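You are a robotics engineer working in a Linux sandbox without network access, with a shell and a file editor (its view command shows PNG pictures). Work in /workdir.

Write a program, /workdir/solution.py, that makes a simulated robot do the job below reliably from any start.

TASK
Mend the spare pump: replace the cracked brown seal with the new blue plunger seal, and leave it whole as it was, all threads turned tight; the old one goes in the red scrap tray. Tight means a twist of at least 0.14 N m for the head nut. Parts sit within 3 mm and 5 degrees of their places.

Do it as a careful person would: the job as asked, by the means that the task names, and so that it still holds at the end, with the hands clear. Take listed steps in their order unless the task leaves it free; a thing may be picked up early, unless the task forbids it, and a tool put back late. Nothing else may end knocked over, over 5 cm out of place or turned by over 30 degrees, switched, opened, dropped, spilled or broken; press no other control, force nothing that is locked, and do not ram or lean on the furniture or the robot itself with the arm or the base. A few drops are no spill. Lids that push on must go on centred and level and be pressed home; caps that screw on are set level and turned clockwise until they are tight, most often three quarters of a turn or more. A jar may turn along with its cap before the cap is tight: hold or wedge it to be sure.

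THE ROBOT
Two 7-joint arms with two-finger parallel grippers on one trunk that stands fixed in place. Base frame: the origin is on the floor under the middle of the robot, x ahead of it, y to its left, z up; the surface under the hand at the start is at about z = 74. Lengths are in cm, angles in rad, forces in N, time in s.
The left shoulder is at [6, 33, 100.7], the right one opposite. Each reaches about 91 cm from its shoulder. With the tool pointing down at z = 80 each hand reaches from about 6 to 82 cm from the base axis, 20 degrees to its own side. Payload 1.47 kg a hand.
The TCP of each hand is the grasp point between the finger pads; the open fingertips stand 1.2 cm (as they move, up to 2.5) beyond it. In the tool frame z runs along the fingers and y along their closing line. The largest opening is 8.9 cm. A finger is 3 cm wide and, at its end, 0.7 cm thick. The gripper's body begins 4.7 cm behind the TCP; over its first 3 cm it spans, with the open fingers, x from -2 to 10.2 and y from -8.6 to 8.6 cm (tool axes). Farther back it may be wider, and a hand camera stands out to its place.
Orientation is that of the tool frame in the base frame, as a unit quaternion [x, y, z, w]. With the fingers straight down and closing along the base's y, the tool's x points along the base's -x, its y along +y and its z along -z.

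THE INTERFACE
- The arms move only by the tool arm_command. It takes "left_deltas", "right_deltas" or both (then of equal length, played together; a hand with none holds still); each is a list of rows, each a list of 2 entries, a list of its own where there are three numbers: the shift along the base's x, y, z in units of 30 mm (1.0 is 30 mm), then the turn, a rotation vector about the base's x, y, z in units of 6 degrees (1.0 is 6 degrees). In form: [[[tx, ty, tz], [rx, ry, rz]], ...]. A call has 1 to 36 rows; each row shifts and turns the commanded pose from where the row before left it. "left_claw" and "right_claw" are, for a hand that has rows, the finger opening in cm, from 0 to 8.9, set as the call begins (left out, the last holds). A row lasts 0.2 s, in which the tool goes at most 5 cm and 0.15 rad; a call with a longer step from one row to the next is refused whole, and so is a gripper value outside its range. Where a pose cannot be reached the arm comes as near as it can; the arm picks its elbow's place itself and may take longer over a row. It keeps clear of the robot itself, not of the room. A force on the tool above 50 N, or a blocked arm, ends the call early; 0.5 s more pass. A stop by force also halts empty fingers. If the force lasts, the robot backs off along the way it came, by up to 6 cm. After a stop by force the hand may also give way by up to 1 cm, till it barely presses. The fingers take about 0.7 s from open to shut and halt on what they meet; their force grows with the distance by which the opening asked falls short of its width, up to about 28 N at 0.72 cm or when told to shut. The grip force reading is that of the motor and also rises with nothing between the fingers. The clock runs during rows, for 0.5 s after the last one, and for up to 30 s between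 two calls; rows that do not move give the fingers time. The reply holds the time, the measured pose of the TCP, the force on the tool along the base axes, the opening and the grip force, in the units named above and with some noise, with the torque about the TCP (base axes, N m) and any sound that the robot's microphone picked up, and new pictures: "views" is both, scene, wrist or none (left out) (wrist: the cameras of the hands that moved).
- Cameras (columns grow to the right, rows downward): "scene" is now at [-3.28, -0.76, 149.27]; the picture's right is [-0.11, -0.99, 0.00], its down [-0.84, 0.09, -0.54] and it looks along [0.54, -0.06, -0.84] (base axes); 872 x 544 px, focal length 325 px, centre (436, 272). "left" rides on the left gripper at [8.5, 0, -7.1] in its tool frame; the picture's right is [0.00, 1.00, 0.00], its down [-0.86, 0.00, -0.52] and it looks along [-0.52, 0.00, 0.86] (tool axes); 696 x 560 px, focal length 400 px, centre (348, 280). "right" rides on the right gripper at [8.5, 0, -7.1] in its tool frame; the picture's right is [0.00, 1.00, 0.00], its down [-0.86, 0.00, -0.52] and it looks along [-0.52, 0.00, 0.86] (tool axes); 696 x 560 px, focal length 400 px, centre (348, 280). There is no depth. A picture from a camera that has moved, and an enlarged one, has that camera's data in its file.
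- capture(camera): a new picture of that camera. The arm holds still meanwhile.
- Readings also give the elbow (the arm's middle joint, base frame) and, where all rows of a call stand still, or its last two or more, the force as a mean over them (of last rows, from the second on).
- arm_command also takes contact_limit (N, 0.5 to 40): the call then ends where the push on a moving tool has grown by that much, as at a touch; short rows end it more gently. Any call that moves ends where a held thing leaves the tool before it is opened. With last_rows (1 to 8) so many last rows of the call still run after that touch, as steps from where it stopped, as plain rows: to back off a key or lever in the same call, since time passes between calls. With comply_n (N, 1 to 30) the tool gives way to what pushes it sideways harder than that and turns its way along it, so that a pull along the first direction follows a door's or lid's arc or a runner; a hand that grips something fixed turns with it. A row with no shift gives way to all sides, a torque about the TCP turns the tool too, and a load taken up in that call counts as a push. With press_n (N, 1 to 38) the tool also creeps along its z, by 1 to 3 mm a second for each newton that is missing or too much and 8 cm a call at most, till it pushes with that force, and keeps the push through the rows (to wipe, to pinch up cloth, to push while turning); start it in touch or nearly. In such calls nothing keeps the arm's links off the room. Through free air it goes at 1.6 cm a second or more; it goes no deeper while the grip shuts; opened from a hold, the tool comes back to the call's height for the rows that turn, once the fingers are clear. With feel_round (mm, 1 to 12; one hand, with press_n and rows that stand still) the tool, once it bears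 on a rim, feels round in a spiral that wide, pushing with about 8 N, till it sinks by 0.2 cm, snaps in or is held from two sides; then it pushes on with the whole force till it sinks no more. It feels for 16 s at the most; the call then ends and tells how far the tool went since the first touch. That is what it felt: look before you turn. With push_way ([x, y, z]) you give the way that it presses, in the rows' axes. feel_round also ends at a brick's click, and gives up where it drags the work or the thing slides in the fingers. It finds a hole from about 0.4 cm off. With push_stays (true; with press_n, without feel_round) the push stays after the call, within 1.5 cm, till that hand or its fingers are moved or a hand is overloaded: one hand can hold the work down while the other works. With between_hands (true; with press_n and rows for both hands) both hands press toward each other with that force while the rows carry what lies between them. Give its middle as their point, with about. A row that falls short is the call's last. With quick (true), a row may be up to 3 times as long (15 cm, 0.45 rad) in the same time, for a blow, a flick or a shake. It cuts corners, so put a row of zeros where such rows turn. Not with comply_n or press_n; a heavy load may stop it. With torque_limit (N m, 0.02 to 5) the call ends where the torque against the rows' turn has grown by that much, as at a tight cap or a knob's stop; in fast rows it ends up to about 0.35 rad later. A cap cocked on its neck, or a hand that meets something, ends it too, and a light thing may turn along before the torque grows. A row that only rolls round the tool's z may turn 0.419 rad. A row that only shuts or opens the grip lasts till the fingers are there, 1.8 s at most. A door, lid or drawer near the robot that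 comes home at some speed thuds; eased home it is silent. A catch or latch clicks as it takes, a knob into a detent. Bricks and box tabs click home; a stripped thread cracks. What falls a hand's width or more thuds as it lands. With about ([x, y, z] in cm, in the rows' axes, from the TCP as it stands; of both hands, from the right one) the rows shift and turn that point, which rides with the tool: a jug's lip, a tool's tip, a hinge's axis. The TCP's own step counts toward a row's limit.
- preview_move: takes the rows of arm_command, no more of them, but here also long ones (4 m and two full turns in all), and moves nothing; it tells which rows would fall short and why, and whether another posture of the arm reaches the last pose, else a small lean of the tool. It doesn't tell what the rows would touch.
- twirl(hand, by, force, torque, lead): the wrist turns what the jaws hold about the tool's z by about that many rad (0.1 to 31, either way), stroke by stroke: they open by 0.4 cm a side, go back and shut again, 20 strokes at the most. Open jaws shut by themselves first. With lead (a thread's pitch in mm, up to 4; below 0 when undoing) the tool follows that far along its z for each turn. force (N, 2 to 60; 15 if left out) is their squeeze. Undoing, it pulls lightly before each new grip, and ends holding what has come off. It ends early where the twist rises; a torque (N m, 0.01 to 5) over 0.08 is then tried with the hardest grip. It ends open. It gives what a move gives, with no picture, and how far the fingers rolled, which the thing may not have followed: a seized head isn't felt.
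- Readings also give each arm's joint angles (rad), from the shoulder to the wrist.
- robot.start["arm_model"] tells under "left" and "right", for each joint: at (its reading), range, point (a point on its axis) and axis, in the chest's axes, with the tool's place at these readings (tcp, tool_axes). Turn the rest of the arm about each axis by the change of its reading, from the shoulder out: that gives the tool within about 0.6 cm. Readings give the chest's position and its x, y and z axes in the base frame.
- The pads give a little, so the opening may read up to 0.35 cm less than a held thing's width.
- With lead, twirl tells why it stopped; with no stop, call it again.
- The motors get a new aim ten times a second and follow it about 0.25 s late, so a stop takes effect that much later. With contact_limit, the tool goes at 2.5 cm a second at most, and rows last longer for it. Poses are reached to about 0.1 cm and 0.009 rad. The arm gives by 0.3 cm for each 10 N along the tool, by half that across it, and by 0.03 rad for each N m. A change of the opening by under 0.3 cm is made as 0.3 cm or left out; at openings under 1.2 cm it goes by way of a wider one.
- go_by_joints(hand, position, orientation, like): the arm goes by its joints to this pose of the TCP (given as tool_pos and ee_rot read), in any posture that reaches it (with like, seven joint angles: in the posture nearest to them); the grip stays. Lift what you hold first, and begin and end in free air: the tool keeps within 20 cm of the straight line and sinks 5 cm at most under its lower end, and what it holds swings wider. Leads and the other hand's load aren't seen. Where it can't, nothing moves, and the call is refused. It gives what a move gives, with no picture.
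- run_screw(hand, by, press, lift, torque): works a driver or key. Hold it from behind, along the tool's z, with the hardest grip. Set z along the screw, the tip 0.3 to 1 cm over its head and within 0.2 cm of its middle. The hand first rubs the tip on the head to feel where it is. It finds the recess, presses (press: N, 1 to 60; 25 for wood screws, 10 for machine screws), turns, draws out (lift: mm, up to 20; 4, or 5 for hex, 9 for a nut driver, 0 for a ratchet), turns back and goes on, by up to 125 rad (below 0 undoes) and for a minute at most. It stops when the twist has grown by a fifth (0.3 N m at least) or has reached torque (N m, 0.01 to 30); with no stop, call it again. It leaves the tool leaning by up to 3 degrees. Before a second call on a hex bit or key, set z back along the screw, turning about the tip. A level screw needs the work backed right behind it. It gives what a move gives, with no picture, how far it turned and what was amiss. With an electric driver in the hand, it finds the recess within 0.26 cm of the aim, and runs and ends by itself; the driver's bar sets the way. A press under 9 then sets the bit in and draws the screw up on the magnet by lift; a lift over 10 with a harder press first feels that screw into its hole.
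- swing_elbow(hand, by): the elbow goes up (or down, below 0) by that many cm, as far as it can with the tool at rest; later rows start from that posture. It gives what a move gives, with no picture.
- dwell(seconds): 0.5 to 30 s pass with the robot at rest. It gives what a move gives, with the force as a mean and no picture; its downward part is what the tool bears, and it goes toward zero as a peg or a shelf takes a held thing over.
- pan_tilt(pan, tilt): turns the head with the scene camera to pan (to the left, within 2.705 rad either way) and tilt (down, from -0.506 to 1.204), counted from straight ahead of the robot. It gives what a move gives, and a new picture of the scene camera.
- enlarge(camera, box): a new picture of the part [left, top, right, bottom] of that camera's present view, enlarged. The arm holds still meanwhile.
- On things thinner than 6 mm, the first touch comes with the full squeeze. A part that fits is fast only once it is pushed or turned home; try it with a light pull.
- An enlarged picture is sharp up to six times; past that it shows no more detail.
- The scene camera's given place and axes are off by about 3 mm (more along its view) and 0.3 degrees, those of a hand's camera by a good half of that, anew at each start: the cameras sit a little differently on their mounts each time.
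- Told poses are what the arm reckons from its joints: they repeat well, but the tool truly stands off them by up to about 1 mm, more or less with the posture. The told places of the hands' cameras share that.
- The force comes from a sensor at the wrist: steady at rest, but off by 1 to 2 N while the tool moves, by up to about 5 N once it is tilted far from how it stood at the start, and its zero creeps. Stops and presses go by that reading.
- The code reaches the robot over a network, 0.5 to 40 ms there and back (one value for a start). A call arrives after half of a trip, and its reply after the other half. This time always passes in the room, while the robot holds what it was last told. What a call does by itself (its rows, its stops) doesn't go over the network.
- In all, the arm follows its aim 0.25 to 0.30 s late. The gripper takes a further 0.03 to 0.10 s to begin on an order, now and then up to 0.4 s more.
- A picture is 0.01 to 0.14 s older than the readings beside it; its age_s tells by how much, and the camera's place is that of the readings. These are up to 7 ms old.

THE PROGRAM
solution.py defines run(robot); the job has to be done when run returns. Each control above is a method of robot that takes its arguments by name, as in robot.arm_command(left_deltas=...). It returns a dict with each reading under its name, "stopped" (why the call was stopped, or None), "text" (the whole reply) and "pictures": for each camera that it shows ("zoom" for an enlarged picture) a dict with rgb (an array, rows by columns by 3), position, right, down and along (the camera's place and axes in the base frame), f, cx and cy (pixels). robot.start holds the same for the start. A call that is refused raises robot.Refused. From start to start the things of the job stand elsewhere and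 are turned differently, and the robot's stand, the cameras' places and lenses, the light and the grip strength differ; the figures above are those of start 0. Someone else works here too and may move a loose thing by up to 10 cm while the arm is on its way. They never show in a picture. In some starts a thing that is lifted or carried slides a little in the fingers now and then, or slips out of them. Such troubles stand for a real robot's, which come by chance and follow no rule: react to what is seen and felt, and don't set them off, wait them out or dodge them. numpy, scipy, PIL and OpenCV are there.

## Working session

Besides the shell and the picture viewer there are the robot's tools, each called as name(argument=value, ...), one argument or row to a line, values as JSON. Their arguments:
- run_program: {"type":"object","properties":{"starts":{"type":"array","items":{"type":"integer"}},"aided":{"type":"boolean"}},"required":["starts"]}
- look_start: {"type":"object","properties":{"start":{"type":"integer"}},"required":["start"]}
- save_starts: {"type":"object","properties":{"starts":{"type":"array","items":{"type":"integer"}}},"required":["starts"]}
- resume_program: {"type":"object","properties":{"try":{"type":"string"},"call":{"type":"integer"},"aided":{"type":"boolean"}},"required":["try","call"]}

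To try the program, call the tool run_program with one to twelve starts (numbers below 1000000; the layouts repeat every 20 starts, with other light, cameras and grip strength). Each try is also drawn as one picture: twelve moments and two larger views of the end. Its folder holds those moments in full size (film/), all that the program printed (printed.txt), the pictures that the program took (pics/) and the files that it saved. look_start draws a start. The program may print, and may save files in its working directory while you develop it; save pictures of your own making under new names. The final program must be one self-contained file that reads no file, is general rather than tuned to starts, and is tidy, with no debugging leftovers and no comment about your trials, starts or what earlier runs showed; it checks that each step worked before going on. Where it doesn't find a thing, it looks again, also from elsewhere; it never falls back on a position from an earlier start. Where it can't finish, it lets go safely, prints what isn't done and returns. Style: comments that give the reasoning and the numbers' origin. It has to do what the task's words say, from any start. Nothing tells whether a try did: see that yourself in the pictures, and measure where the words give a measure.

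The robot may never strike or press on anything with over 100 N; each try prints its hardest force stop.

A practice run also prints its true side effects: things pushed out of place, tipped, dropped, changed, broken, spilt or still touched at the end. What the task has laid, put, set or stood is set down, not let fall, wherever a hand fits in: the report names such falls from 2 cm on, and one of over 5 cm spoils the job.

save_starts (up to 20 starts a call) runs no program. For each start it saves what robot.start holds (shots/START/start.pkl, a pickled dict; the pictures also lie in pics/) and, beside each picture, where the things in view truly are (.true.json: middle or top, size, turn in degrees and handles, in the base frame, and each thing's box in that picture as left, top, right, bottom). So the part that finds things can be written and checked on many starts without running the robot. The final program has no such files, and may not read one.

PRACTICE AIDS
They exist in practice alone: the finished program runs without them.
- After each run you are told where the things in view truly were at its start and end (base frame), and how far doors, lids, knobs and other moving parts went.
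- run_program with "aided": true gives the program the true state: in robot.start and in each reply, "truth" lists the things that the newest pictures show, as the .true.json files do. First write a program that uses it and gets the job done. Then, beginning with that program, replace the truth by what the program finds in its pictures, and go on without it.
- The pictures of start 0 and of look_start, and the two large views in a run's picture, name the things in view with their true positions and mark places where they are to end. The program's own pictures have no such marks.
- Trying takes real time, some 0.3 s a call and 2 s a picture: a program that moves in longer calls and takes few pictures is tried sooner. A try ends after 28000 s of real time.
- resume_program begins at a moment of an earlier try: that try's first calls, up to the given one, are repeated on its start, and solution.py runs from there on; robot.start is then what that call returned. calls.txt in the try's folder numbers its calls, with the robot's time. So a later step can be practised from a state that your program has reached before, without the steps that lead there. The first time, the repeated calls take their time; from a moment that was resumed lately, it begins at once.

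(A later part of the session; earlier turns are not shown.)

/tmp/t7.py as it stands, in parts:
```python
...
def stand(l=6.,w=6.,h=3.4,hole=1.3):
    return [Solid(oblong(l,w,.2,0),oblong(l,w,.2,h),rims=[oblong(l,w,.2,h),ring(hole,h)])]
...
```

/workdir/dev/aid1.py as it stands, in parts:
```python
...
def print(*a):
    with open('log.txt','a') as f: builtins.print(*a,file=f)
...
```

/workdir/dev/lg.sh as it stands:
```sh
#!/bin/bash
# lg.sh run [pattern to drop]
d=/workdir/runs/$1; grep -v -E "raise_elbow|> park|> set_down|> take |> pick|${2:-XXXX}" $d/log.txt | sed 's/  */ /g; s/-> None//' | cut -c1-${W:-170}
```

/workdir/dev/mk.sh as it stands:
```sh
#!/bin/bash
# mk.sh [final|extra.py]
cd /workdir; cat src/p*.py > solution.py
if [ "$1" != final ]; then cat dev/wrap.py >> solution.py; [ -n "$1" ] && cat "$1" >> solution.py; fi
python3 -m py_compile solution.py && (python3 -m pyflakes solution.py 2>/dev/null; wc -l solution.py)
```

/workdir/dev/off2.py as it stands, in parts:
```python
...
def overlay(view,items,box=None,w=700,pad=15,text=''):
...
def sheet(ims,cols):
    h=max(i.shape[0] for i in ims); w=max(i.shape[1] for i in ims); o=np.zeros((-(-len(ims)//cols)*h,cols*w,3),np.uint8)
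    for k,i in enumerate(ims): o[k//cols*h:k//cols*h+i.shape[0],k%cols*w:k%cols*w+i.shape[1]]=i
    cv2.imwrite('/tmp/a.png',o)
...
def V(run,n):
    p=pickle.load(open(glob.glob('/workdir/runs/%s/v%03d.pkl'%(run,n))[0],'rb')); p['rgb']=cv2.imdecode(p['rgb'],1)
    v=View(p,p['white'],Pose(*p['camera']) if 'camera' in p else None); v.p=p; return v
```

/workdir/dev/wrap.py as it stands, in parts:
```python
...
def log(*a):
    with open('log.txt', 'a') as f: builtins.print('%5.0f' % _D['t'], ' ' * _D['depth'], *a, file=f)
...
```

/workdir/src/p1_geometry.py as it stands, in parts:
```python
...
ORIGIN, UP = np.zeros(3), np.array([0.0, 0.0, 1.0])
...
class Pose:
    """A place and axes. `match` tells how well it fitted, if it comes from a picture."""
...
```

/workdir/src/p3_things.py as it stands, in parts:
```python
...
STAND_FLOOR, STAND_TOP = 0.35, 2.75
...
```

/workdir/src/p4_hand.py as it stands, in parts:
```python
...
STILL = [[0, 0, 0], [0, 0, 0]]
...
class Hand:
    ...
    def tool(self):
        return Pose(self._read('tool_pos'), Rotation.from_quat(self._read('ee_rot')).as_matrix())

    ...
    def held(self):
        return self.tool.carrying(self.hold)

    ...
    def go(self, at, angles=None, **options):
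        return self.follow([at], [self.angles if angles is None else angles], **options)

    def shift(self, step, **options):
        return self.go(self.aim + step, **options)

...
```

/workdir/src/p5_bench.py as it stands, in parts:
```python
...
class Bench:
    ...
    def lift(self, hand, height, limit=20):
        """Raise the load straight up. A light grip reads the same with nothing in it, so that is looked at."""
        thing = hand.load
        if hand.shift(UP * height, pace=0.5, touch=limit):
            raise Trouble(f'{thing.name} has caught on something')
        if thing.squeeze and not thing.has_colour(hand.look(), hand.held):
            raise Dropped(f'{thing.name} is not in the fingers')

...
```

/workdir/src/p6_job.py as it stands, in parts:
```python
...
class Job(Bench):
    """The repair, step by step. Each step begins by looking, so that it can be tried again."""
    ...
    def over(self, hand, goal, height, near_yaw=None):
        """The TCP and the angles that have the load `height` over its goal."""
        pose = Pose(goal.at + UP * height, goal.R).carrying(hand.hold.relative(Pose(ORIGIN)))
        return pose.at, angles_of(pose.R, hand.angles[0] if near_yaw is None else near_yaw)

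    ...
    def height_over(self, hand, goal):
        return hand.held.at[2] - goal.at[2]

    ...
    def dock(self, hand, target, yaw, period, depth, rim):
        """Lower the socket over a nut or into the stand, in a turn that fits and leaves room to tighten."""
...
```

View /workdir/runs/030_start4/film.png

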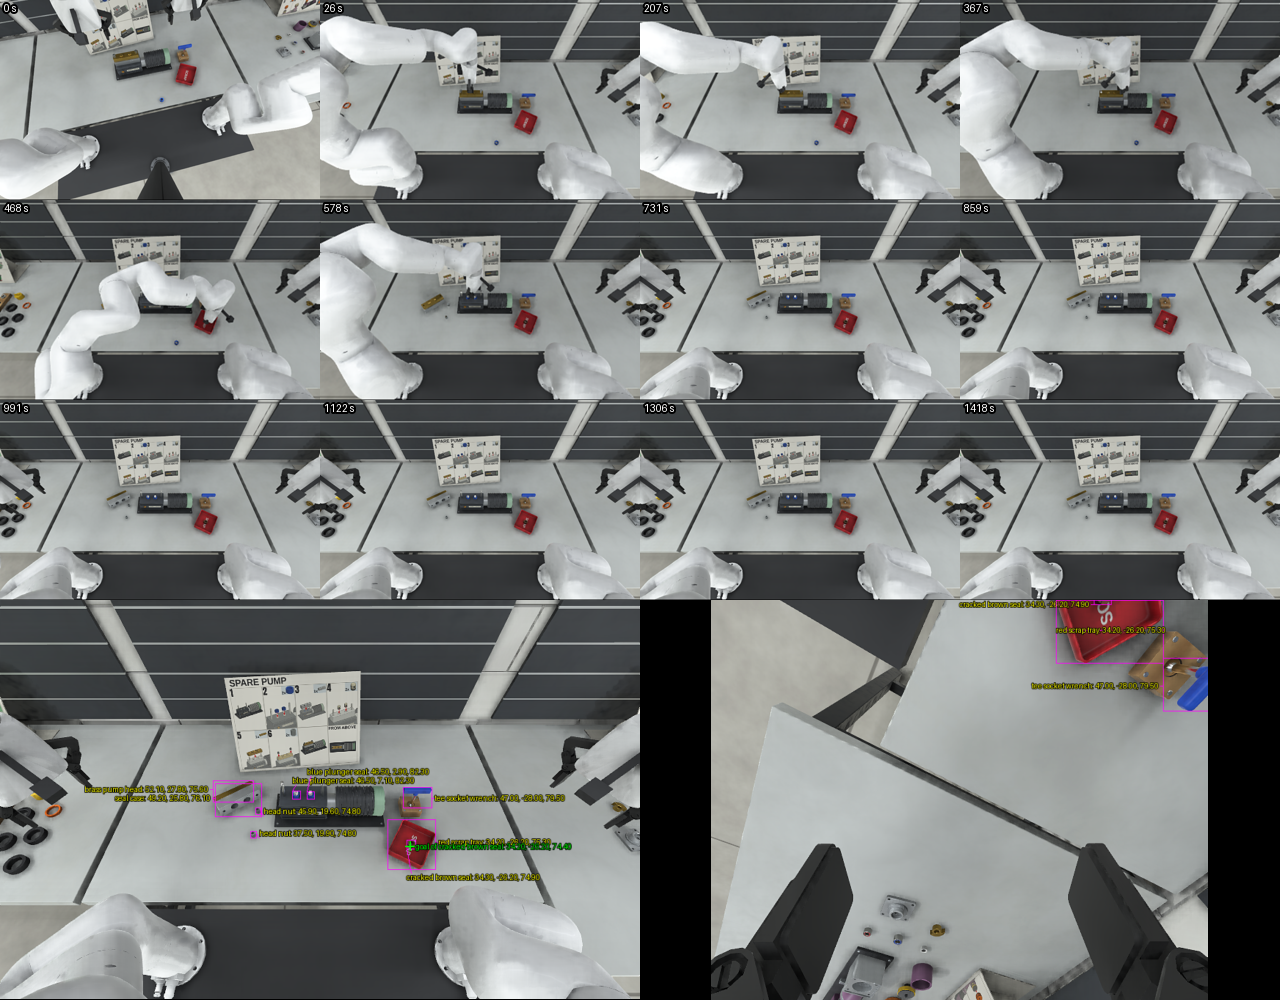

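```bash
cd /workdir && cat > /tmp/o7.py <<'E'
exec(open('dev/off2.py').read())
ims=[]
for r,n,key in (('030_start4',27,'seal case'),('030_start4',31,'seal case'),('030_start8',22,'seal case'),('030_start8',-1,'wrench'),('030_start1',11,'seal case'),('030_start2',None,None)):
    if n is None: continue
    if n<0: n=len(glob.glob('runs/%s/v*.pkl'%r))-1
    v=V(r,n); print(r,n,[(t['name'],t['centre'],t['yaw'],t['tilt']) for t in v.p['truth'] if 'centre' in t and any(k in t['name'] for k in ('case','valve','head','wrench'))])
    ims.append(overlay(v,[],0,w=520,text=r+' %d'%n))
ims.append(cv2.resize(cv2.imread(sorted(glob.glob('runs/030_start8/film/*'))[-1]),(520,324)))
sheet(ims,3)
E
python3 /tmp/o7.py; ls runs/030_start8/film; for s in 2 5; do dev/lg.sh 030_start$s | grep -B3 -A7 'left the tool'; done
```

```text
030_start4 27 [('seal case', [49.2, 25.8, 76.1], -56.0, 90), ('brass pump head', [52.1, 27.8, 75.6], -58.0, 92), ('head nut', [45.9, 19.6, 74.8], -74.0, 0), ('head nut', [37.5, 19.9, 74.8], -83.0, 0), ('tee socket wrench', [47.0, -28.0, 79.5], -90.0, 0)]
030_start4 31 [('check valve', [50.0, 28.8, 75.8], -49.0, 116), ('check valve', [52.2, 25.3, 75.8], -59.0, 115), ('seal case', [49.2, 25.8, 76.1], -56.0, 90), ('brass pump head', [52.1, 27.8, 75.6], -58.0, 92), ('head nut', [45.9, 19.6, 74.8], -74.0, 0), ('head nut', [37.5, 19.9, 74.8], -83.0, 0), ('tee socket wrench', [47.0, -28.0, 79.5], -90.0, 0)]
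030_start8 22 [('seal case', [51.7, 21.9, 75.6], -52.0, 0), ('brass pump head', [51.7, 21.9, 78.4], -52.0, 0), ('head nut', [51.4, 14.9, 74.8], -81.0, 0), ('head nut', [42.6, 14.9, 74.8], -86.0, 0), ('tee socket wrench', [52.0, -33.0, 79.5], -90.0, 0)]
030_start8 36 [('seal case', [51.5, -0.1, 83.4], -90.0, 0), ('brass pump head', [51.5, -0.1, 86.2], -90.0, 0), ('head nut', [51.5, 5.6, 87.8], 79.0, 0), ('head nut', [51.5, -5.6, 87.8], -98.0, 0), ('tee socket wrench', [52.0, -28.5, 75.2], 81.0, 89)]
030_start1 11 [('check valve', [61.6, 2.1, 85.3], -91.0, 0), ('check valve', [61.5, -2.1, 85.3], -86.0, 0), ('seal case', [61.5, 0.0, 83.4], -90.0, 0), ('brass pump head', [61.6, 23.9, 75.2], -50.0, 0), ('head nut', [61.5, 14.8, 74.8], -78.0, 0), ('head nut', [52.5, 14.9, 74.8], -81.0, 0), ('tee socket wrench', [62.0, -33.0, 79.5], -90.0, 0)]
00_0s.png
01_19s.png
02_36s.png
03_180s.png
04_233s.png
05_398s.png
06_442s.png
07_518s.png
08_611s.png
09_772s.png
10_965s.png
11_1071s.png
 106 twirl -> 
 178 twirl -> 
 208 twirl -> it has come off its thread and is still held 
 214 STOP arm_command stopped in row 11 (left hand): the held thing left the tool; the commanded pose is now the measured one
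 214 !! set_down Dropped('a head nut slipped out of the fingers')
 214 > regroup a head nut slipped out of the fingers
 214 > remove_nut 0
 222 nut_on 0  
 231 see v10 nut -> True P[56.47 25.08 74. ] y-9.1 t0.0 m0.81 ERR [-0.03 0.08 0. ] yaw -0 tilt 0
 236 . L to [56.47 25.08 76.75] is [56.42 25.05 76.75] [261. -0. 0.] F [0.1 0. 0. ] tw 0.00 
 237 shut_on L nut  hold P[ 0. -0. 2.75] y90.4 t0.3 m0.81 open 1.27 ERR [0.02 0.07 0. ] yaw -0 tilt 0
--
 630 . L to [47.67 24.82 76.75] is [47.65 24.81 76.71] [78.9 -0.1 0. ] F [ 0.2 -0.1 0.4] tw 0.00 
 631 shut_on L nut  hold P[-0.02 -0. 2.71] y-150.0 t0.3 m0.90 open 1.27 ERR [ 0.05 -0.08 0. ] yaw -0 tilt 0
 632 . L to [47.66 24.82 78.24] is [47.62 24.8 78.25] [78.9 -0.1 0. ] F [0.2 0. 0.1] tw -0.01 
 633 STOP arm_command stopped in row 3 (left hand): the held thing left the tool; the commanded pose is now the measured one
 633 !! replace_nut Dropped('a head nut slipped out of the fingers')
 633 > regroup a head nut slipped out of the fingers
 633 > replace_nut 1
 638 see v28 nut -> True P[47.67 24.86 74. ] y49.4 t0.0 m0.87 ERR [ 0.07 -0.04 -0. ] yaw 0 tilt 0
 643 . L to [47.67 24.86 76.75] is [47.68 24.85 76.86] [79.4 -0.1 0. ] F [ 0. -0.5 0.1] tw 0.00 
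 644 shut_on L nut  hold P[-0.02 -0. 2.85] y-149.9 t0.3 m0.87 open 1.27 ERR [ 0.08 -0.04 -0. ] yaw -1 tilt 0
 646 . L to [47.67 24.86 78.27] is [47.71 24.85 78.4 ] [79.4 -0.1 0. ] F [ 0.1 -0.1 -0.2] tw -0.01 
 478 see v15 blue -> True P[ 28.91 -17.63 74. ] y-1.0 t0.0 m0.86 ERR [ 0.11 -0.13 0.05] yaw 0 tilt 0
 483 . L to [ 28.91 -17.63 76.75] is [ 28.88 -17.65 76.71] [59. 0.1 0.1] F [-0.3 -0.7 0.2] tw 0.01 
 484 shut_on L blue  hold P[-0.04 -0. 2.73] y-120.2 t0.3 m0.86 open 1.84 ERR [ 0.09 -0.01 -0.05] yaw 0 tilt 0
 485 STOP arm_command stopped in row 3 (left hand): the held thing left the tool; the commanded pose is now the measured one
 485 . L to [ 28.9 -17.63 78.24] is [ 28.9 -17.71 77.47] [58.9 0.1 0.1] F [-0.2 -0.4 0.3] tw 0.01 
 485 !! pick Dropped('the blue seal slipped out of the fingers')
 485 > regroup the blue seal slipped out of the fingers
 485 > fit_new_seal
 490 see v16 blue -> True P[ 28.9 -17.68 74. ] y0.8 t0.0 m0.92 ERR [ 0. -0.08 0.05] yaw -0 tilt 0
 495 . L to [ 28.9 -17.68 76.75] is [ 28.91 -17.72 76.68] [60.7 0.1 0.1] F [-0.4 -0.3 0.1] tw 0.02 
 496 shut_on L blue  hold P[-0.05 -0. 2.7 ] y-120.2 t0.3 m0.92 open 2.05 ERR [ 0.11 -0.08 -0.05] yaw -0 tilt 0
 497 . L to [ 28.9 -17.69 78.24] is [ 28.9 -17.7 78.22] [60.7 0. 0.1] F [-0.5 -0.3 0. ] tw 0.01 
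 498 > slip_over_plunger L P[46.58 2.83 81.8 ] y-89.9 t0.0 m0.00
 511 check_hold L  hold P[-0.05 -0. 2.7 ] y-120.2 t0.3 m0.92 open 2.05 ERR [-0. -0.09 0.07] yaw -0 tilt 0
 514 STOP arm_command stopped in row 9 (left hand): the held thing left the tool; the commanded pose is now the measured one
 514 . L to [46.52 2.84 84.55] is [46.52 2.86 85.6 ] [60.1 0. -0.1] F [-0.6 -0.2 0.1] tw 0.01 
 521 seal_on v20 blue 2.10 -> P[46.54 2.84 81.8 ] y-90.7 t0.0 m0.52 
 528 . L to [46.54 2.84 85.02] is [46.54 2.83 85.39] [60.1 0.1 -0.1] F [-2.7 1.4 5.8] tw 0.01 
 529 == step 8 call 176
 529 > replace_stack
 536 see v21 case -> True P[46.48 28.94 73.99] y-50.1 t0.0 m0.87 ERR [ 0.08 0.04 -0.01] yaw -0 tilt 0
 543 . L to [46.48 28.94 77.08] is [46.5 28.96 77.12] [130. -0. 0.] F [-0.5 -0.6 0.3] tw 0.00 
```

View /tmp/a.png

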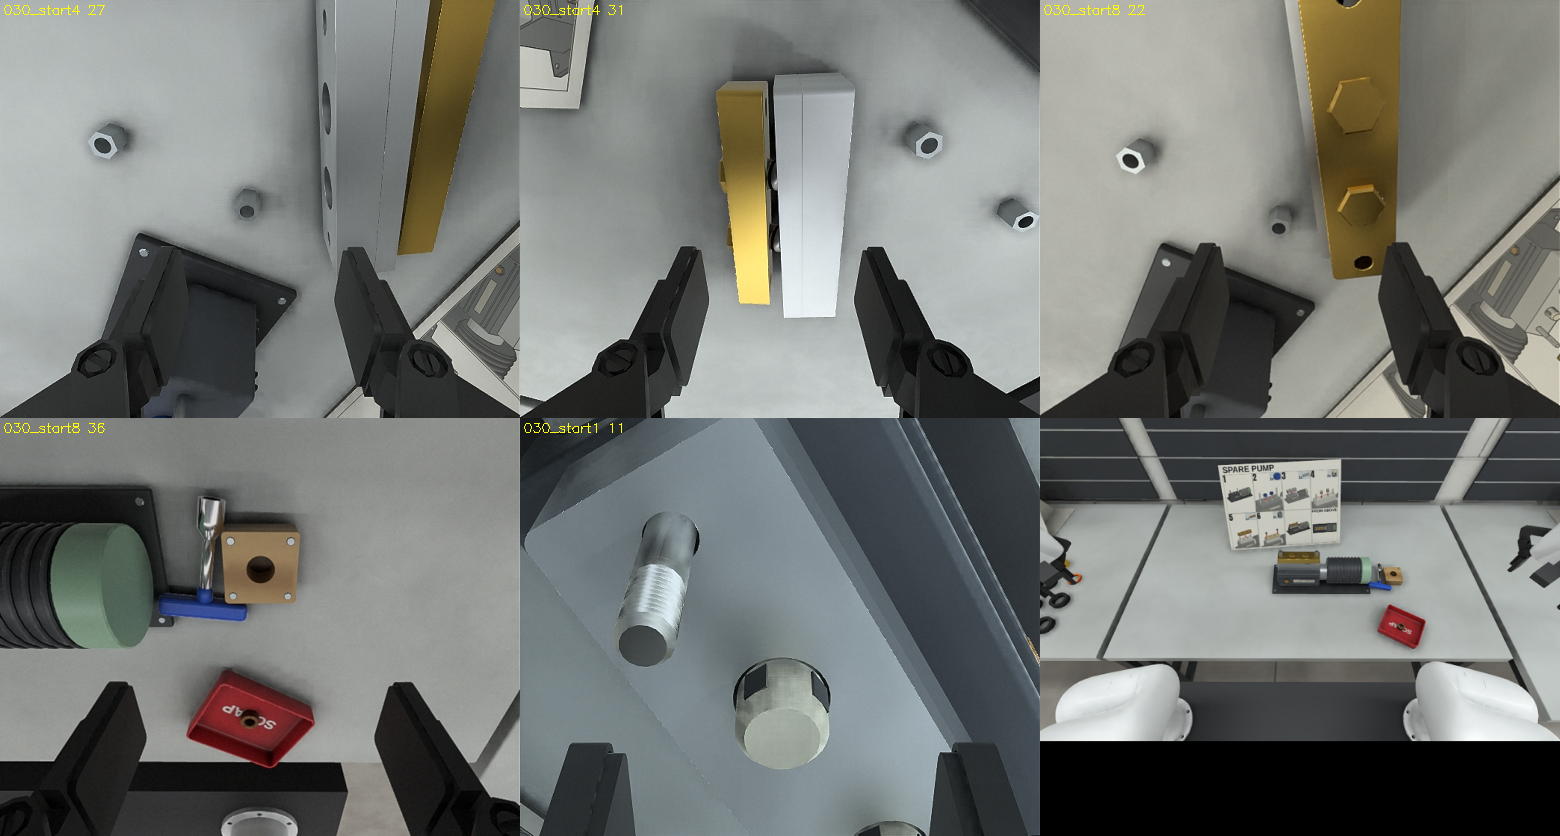

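```bash
cd /workdir
for s in 2 5; do dev/lg.sh 030_start$s | sed -n '/== step 13/,$p' | awk 'NR<11 || !/TOUCH/' | cut -c1-150; done; for s in 0 6; do dev/lg.sh 030_start$s | sed -n '/== step 11/,$p' | grep -E "measure|TOUCH|dock|ease" | cut -c1-150; done
```

```text
 1112 == step 13 call 367
 1112 > return_wrench
 1112 > dock R stand 89.75 180 0.35 2.40
 1117 measure_wrench R v37  hold P[5.62 0.04 9.59] y180.0 t31.7 m0.84 open 1.60 ERR [-0.02 -0.1 -0.07] yaw -0 tilt 1
 1120 > ease_down R P[ 56.99 -23.05 74.35] y90.0 t0.0 m0.00 2.40
 1121 . R to [ 56.98 -23.31 88.66] is [ 57. -23.35 88.67] [90.1 31.7 -0.3] F [-0.1 -0.2 -1.8] tw 0.01 
 1124 . R to [ 56.99 -23.32 85.22] is [ 57.03 -23.35 87.89] [90. 31.7 -0.3] F [ 0.6 -0.8 -0.9] tw 0.04 TOUCH
 1128 . R to [ 57.08 -23.27 85.24] is [ 57.14 -23.26 87.9 ] [90.2 31.7 -0.3] F [ 0.5 -0.6 -0.7] tw 0.04 TOUCH
 1133 . R to [ 56.98 -23.22 85.24] is [ 57.02 -23.25 87.88] [90.2 31.7 -0.3] F [ 0.2 -0.7 -0.3] tw 0.04 TOUCH
 1137 . R to [ 56.89 -23.27 85.28] is [ 56.89 -23.29 87.89] [90. 31.6 -0.3] F [ 0. -0.4 -0.8] tw 0.03 TOUCH
 1209 !! ease_down Trouble('the tee wrench does not go down into its place')
 1209 > regroup the tee wrench does not go down into its place
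 1209 > return_wrench
 1209 > dock R stand 89.75 180 0.35 2.40
 1213 measure_wrench R v38  hold P[5.64 0.05 9.57] y-179.9 t31.9 m0.83 open 1.60 ERR [-0.06 -0.04 -0.01] yaw -0 tilt 0
 1215 > ease_down R P[ 56.98 -23.01 74.35] y89.8 t0.0 m0.00 2.40
 1216 . R to [ 56.98 -23.28 88.65] is [ 56.92 -23.24 88.65] [90.1 31.9 -0.3] F [ 0.2 -0.9 -1.7] tw 0.03 
 1232 find_wrench R -> True P[ 56.98 -23.03 74. ] y89.9 t0.0 m0.94 P[ 56.98 -23.03 74.35] y90.0 t0.6 m0.00
 1232 > return_wrench
 1236 find_wrench R -> True P[ 56.98 -23.04 74. ] y90.2 t0.0 m0.92 P[ 56.98 -23.04 74.35] y90.2 t0.7 m0.00
 1242 END cpu 41
 1012 == step 13 call 321
 1012 > return_wrench
 1012 > dock R stand 89.66 180 0.35 2.40
 1017 measure_wrench R v33  hold P[6.08 0.02 8.12] y179.3 t40.3 m0.79 open 1.59 ERR [-0.01 -0.05 0. ] yaw -0 tilt 0
 1020 > ease_down R P[ 47.04 -28.05 74.35] y89.8 t0.0 m0.00 2.40
 1021 . R to [ 47.02 -28.65 87.68] is [ 47.04 -28.64 87.62] [89.4 40.3 -0.2] F [ 0.1 -0.7 -1.8] tw 0.01 
 1024 . R to [ 47.03 -28.65 84.25] is [ 47.04 -28.65 86.9 ] [89.4 40.3 -0.2] F [ 0.2 -1. -0.3] tw 0.03 TOUCH
 1028 . R to [ 47.11 -28.6 84.25] is [ 47.13 -28.6 86.9 ] [89.4 40.3 -0.3] F [-0.2 -0.7 -0.4] tw -0.02 TOUCH
 1032 . R to [ 47.02 -28.55 84.18] is [ 47.02 -28.59 86.89] [89.4 40.3 -0.2] F [-0.4 -1.1 -0.4] tw 0.01 TOUCH
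 1036 . R to [ 46.93 -28.61 84.18] is [ 46.95 -28.58 86.88] [89.4 40.3 -0.2] F [ 0. -0.5 -0.8] tw 0.01 TOUCH
 1104 !! ease_down Trouble('the tee wrench does not go down into its place')
 1104 > regroup the tee wrench does not go down into its place
 1104 > return_wrench
 1104 > dock R stand 89.66 180 0.35 2.40
 1108 measure_wrench R v34  hold P[6.09 0.03 8.11] y179.4 t40.3 m0.72 open 1.59 ERR [ 0.06 0.01 -0.03] yaw 0 tilt 0
 1110 > ease_down R P[ 47.03 -28.06 74.35] y89.7 t0.0 m0.00 2.40
 1111 . R to [ 47.01 -28.66 87.68] is [ 47. -28.63 87.67] [89.5 40.3 -0.3] F [ 0.1 -1.5 -1.7] tw 0.02 
 1127 find_wrench R -> True P[ 47.06 -28.05 74. ] y89.8 t0.0 m0.95 P[ 47.06 -28.05 74.35] y89.1 t0.5 m0.00
 1127 > return_wrench
 1131 find_wrench R -> True P[ 47.06 -28.06 74. ] y89.8 t0.0 m0.94 P[ 47.06 -28.06 74.35] y89.1 t0.4 m0.00
 1136 END cpu 34
 978 > dock R nut 18.09 60 0 1.60
 982 measure_wrench R v30  hold P[6.04 0. 8.3 ] y179.8 t39.4 m0.72 open 1.60 ERR [ 0.03 0.04 -0.06] yaw 0 tilt 0
 984 > ease_down R P[56.51 9.41 86.99] y77.9 t0.0 m0.00 1.60
 991 . R to [56.37 8.83 96.93] is [56.38 8.86 97.2 ] [77.8 39.4 -0.1] F [ 0.1 -0.3 0.4] tw 0.03 TOUCH
 1000 > dock R nut 14.80 60 0 1.60
 1003 measure_wrench R v31  hold P[6. 0.02 8.34] y179.6 t39.1 m0.64 open 1.60 ERR [-0.04 0.03 -0.04] yaw -0 tilt 1
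 1005 > ease_down R P[56.48 20.6 86.95] y74.9 t0.0 m0.00 1.60
 1019 > dock R stand 90.05 180 0.35 2.40
 1024 measure_wrench R v32  hold P[5.98 0.02 8.38] y179.7 t38.8 m0.70 open 1.60 ERR [ 0.03 0.04 -0.02] yaw -0 tilt 0
 1027 > ease_down R P[ 56.97 -18.03 74.35] y89.9 t0.0 m0.00 2.40
 1031 . R to [ 56.97 -18.61 84.38] is [ 57. -18.61 86.96] [89.7 38.7 -0.1] F [ 0.1 -0.4 -0.9] tw 0.02 TOUCH
 988 > dock R nut 22.28 60 0 1.60
 992 measure_wrench R v30  hold P[6.03 0.01 8.34] y179.7 t39.6 m0.80 open 1.60 ERR [ 0. 0.04 -0.05] yaw 0 tilt 0
 994 > ease_down R P[51.54 -0.68 86.96] y82.7 t0.0 m0.00 1.60
 1001 . R to [51.45 -1.35 96.94] is [51.46 -1.4 97.22] [82.4 39.7 0. ] F [-0.1 0.6 1.7] tw 0.02 TOUCH
 1012 > dock R nut 18.51 60 0 1.60
 1015 measure_wrench R v31  hold P[ 5.99 -0. 8.35] y-180.0 t39.0 m0.74 open 1.60 ERR [ 0.01 -0.04 -0.02] yaw -0 tilt 0
 1017 > ease_down R P[51.55 10.57 86.95] y78.8 t0.0 m0.00 1.60
 1024 . R to [51.44 9.97 96.96] is [51.5 10.02 97.25] [78.7 39. 0.1] F [ 0.6 -0.5 1. ] tw 0.02 TOUCH
 1034 > dock R stand 90.11 180 0.35 2.40
 1039 measure_wrench R v32  hold P[5.92 0.03 8.44] y179.7 t38.3 m0.87 open 1.60 ERR [-0.02 -0.05 -0.02] yaw 0 tilt 1
 1041 > ease_down R P[ 52.02 -28.04 74.35] y90.1 t0.0 m0.00 2.40
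 1049 . R to [ 52.04 -28.62 84.43] is [ 52.11 -28.63 84.67] [89.8 38.4 0. ] F [ 0.8 -0.3 1.2] tw 0.07 TOUCH
```

```bash
cd /workdir && cat > /tmp/x.py <<'E'
RESUME=('030_start5',13)
OFF=[None]
def ease(self,hand,goal,rim):
    goal=Pose(goal.at+OFF[0],goal.R)
    hand.go(*self.over(hand,goal,rim+.8),pace=.5,touch=4)
    hand.shift(-UP*(self.height_over(hand,goal)+.25),pace=.15,touch=4)
    log('first',OFF[0],'h %.2f'%self.height_over(hand,goal))
    if self.height_over(hand,goal)>.27:
        r=hand.robot.arm_command(right_deltas=[STILL]*2,press_n=8,feel_round=4,push_way=[0,0,-1]); hand.readings.update(r)
        log('FEEL',r['stopped'],r['text'][:330].replace('\n',' | '))
        hand.aim=hand.tool.at; log('h %.2f'%self.height_over(hand,goal),hand.held.at-goal.at,hand.force)
    self.lift(hand,rim+1.5)
Job.ease_down=ease
def rw(self):
    hand=self.hands[1]
    for o in ([.12,0,0],[0,.2,0],[-.2,-.15,0],[0,-.3,0]):
        OFF[0]=np.array(o); self.dock(hand,self.stand,self.stand.pose.yaw,180,STAND_FLOOR,STAND_TOP-STAND_FLOOR)
    nut=self.nuts[1]
    for o in ([.15,0,0],[0,.2,0],[-.2,-.15,0]):
        OFF[0]=np.array(o); self.dock(hand,nut,nut.pose.yaw,60,0,1.6)
Job.return_wrench=rw
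Job.leave=lambda s:0
E
dev/mk.sh /tmp/x.py
```

```text
1604 solution.py
```

resume_program(
  try="030_start5",
  call=321,
  aided=true,
)

```text
start 5: the program ran to its end; ended at 1112 s after 54 calls; force stops 0; side effects: pump wrench is still touched; picture: runs/031_start5/film.png
truly, at the start (base frame, cm): blue plunger seal middle [28.8, -17.5, 74.5], turned 115.0 degrees; seal case middle [46.5, 5.0, 83.4], turned -90.0 degrees; brass pump head middle [46.5, 5.0, 86.2], turned -90.0 degrees; head nut middle [46.5, 10.6, 87.8], turned -90.0 degrees; head nut middle [46.5, -0.6, 87.8], turned -90.0 degrees; red scrap tray top [31.0, -31.0, 74.4], turned -90.0 degrees; tee socket wrench middle [47.0, -28.0, 79.5], turned -90.0 degrees; red scrap tray middle [31.0, -31.0, 75.3], turned -90.0 degrees
truly, at the end (base frame, cm): blue plunger seal middle [46.5, 2.9, 82.3], turned 118.0 degrees; seal case middle [46.5, 5.0, 83.4], turned -90.0 degrees; brass pump head middle [46.5, 5.0, 86.2], turned -90.0 degrees; head nut middle [46.5, 10.6, 87.8], turned 72.0 degrees; head nut middle [46.5, -0.6, 87.8], turned -112.0 degrees; cracked brown seal middle [31.0, -31.1, 74.9], turned -89.0 degrees; red scrap tray top [31.0, -31.1, 74.4], turned -90.0 degrees; tee socket wrench middle [44.4, -31.3, 86.7], turned -91.0 degrees; red scrap tray middle [31.0, -31.1, 75.3], turned -90.0 degrees; pump leaflet middle [74.2, -1.8, 87.3], turned -84.0 degrees
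Stopped, as the wrench is not to be made out in the fingers. Not done: putting the wrench back.
```

```bash
cd /workdir && r=$(ls runs | tail -1); echo $r; W=330 dev/lg.sh $r " \. R|dock" | grep -v STOP
```

```text
031_start5
 0 == step 13 call 321
 1018 measure_wrench R v2  hold P[6.07 0.01 8.12] y179.8 t40.2 m0.77 open 1.59 ERR [ 0.02 -0.09 0. ] yaw -0 tilt 0
 1023 first [0.12 0. 0. ] h 2.44
 1040 FEEL None time_s: 1040.3 | left_tool_pos: [24.96, 45.16, 109.95] | left_ee_rot: [-0.501, 0.866, 0.003, -0.001] | left_contact_force: [-0.8, -0.8, 0.3] | left_mean force: [-0.7, -0.56, 0.3] | left_wrist_torque: [0.12, -0.11, -0.01] | left_opening: 2.97 | left_finger_force: 0.1 | left_joint angles: [-0.012, -0.911, -0.29, 2.
 1040 h 1.80 [0.1 0.44 1.8 ] [-3.1 3.5 9.6]
 1045 measure_wrench R v3  hold P[7.12 0.14 6.13] y-179.9 t52.6 m0.52 open 1.59 ERR [-0.01 -0.1 0.03] yaw 0 tilt 14
 1051 first [0. 0.2 0. ] h 2.47
 1068 FEEL None time_s: 1067.8 | left_tool_pos: [24.97, 45.14, 109.95] | left_ee_rot: [-0.501, 0.866, 0.003, -0.001] | left_contact_force: [-0.8, -0.6, 0.5] | left_mean force: [-0.73, -0.65, 0.33] | left_wrist_torque: [0.08, -0.1, -0.01] | left_opening: 2.97 | left_finger_force: 0.2 | left_joint angles: [-0.012, -0.911, -0.29, 2
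 1068 h 1.57 [-0.24 0.36 1.57] [ 0. -0.4 3.1]
 1072 measure_wrench R v4  hold P[ 7.37 -0.02 5.41] y179.5 t56.9 m0.52 open 1.59 ERR [ 0. 0.49 -0.67] yaw -0 tilt 19
 1079 first [-0.2 -0.15 0. ] h 1.87
 1090 FEEL stopped in row 2 (right hand): it sank and bears again, or is held from two sides; the commanded pose is now the measured one time_s: 1090.4 | left_tool_pos: [24.98, 45.14, 109.95] | left_ee_rot: [-0.501, 0.866, 0.003, -0.001] | left_contact_force: [-0.6, -0.6, 0.2] | left_mean force: [-0.65, -0.67, 0.19] | left_wrist
 1090 h -3.96 [ 0.07 -0.06 -3.96] [ 0.4 -0.8 -0.6]
 1096 !! measure_wrench Trouble('the wrench is not to be made out in the fingers')
 1096 > regroup the wrench is not to be made out in the fingers
 1100 !! measure_wrench Trouble('the wrench is not to be made out in the fingers')
 1100 > regroup the wrench is not to be made out in the fingers
 1104 !! measure_wrench Trouble('the wrench is not to be made out in the fingers')
 1104 > regroup the wrench is not to be made out in the fingers
 1108 !! measure_wrench Trouble('the wrench is not to be made out in the fingers')
 1108 > regroup the wrench is not to be made out in the fingers
 1112 !! measure_wrench Trouble('the wrench is not to be made out in the fingers')
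 1112 END cpu 14
```

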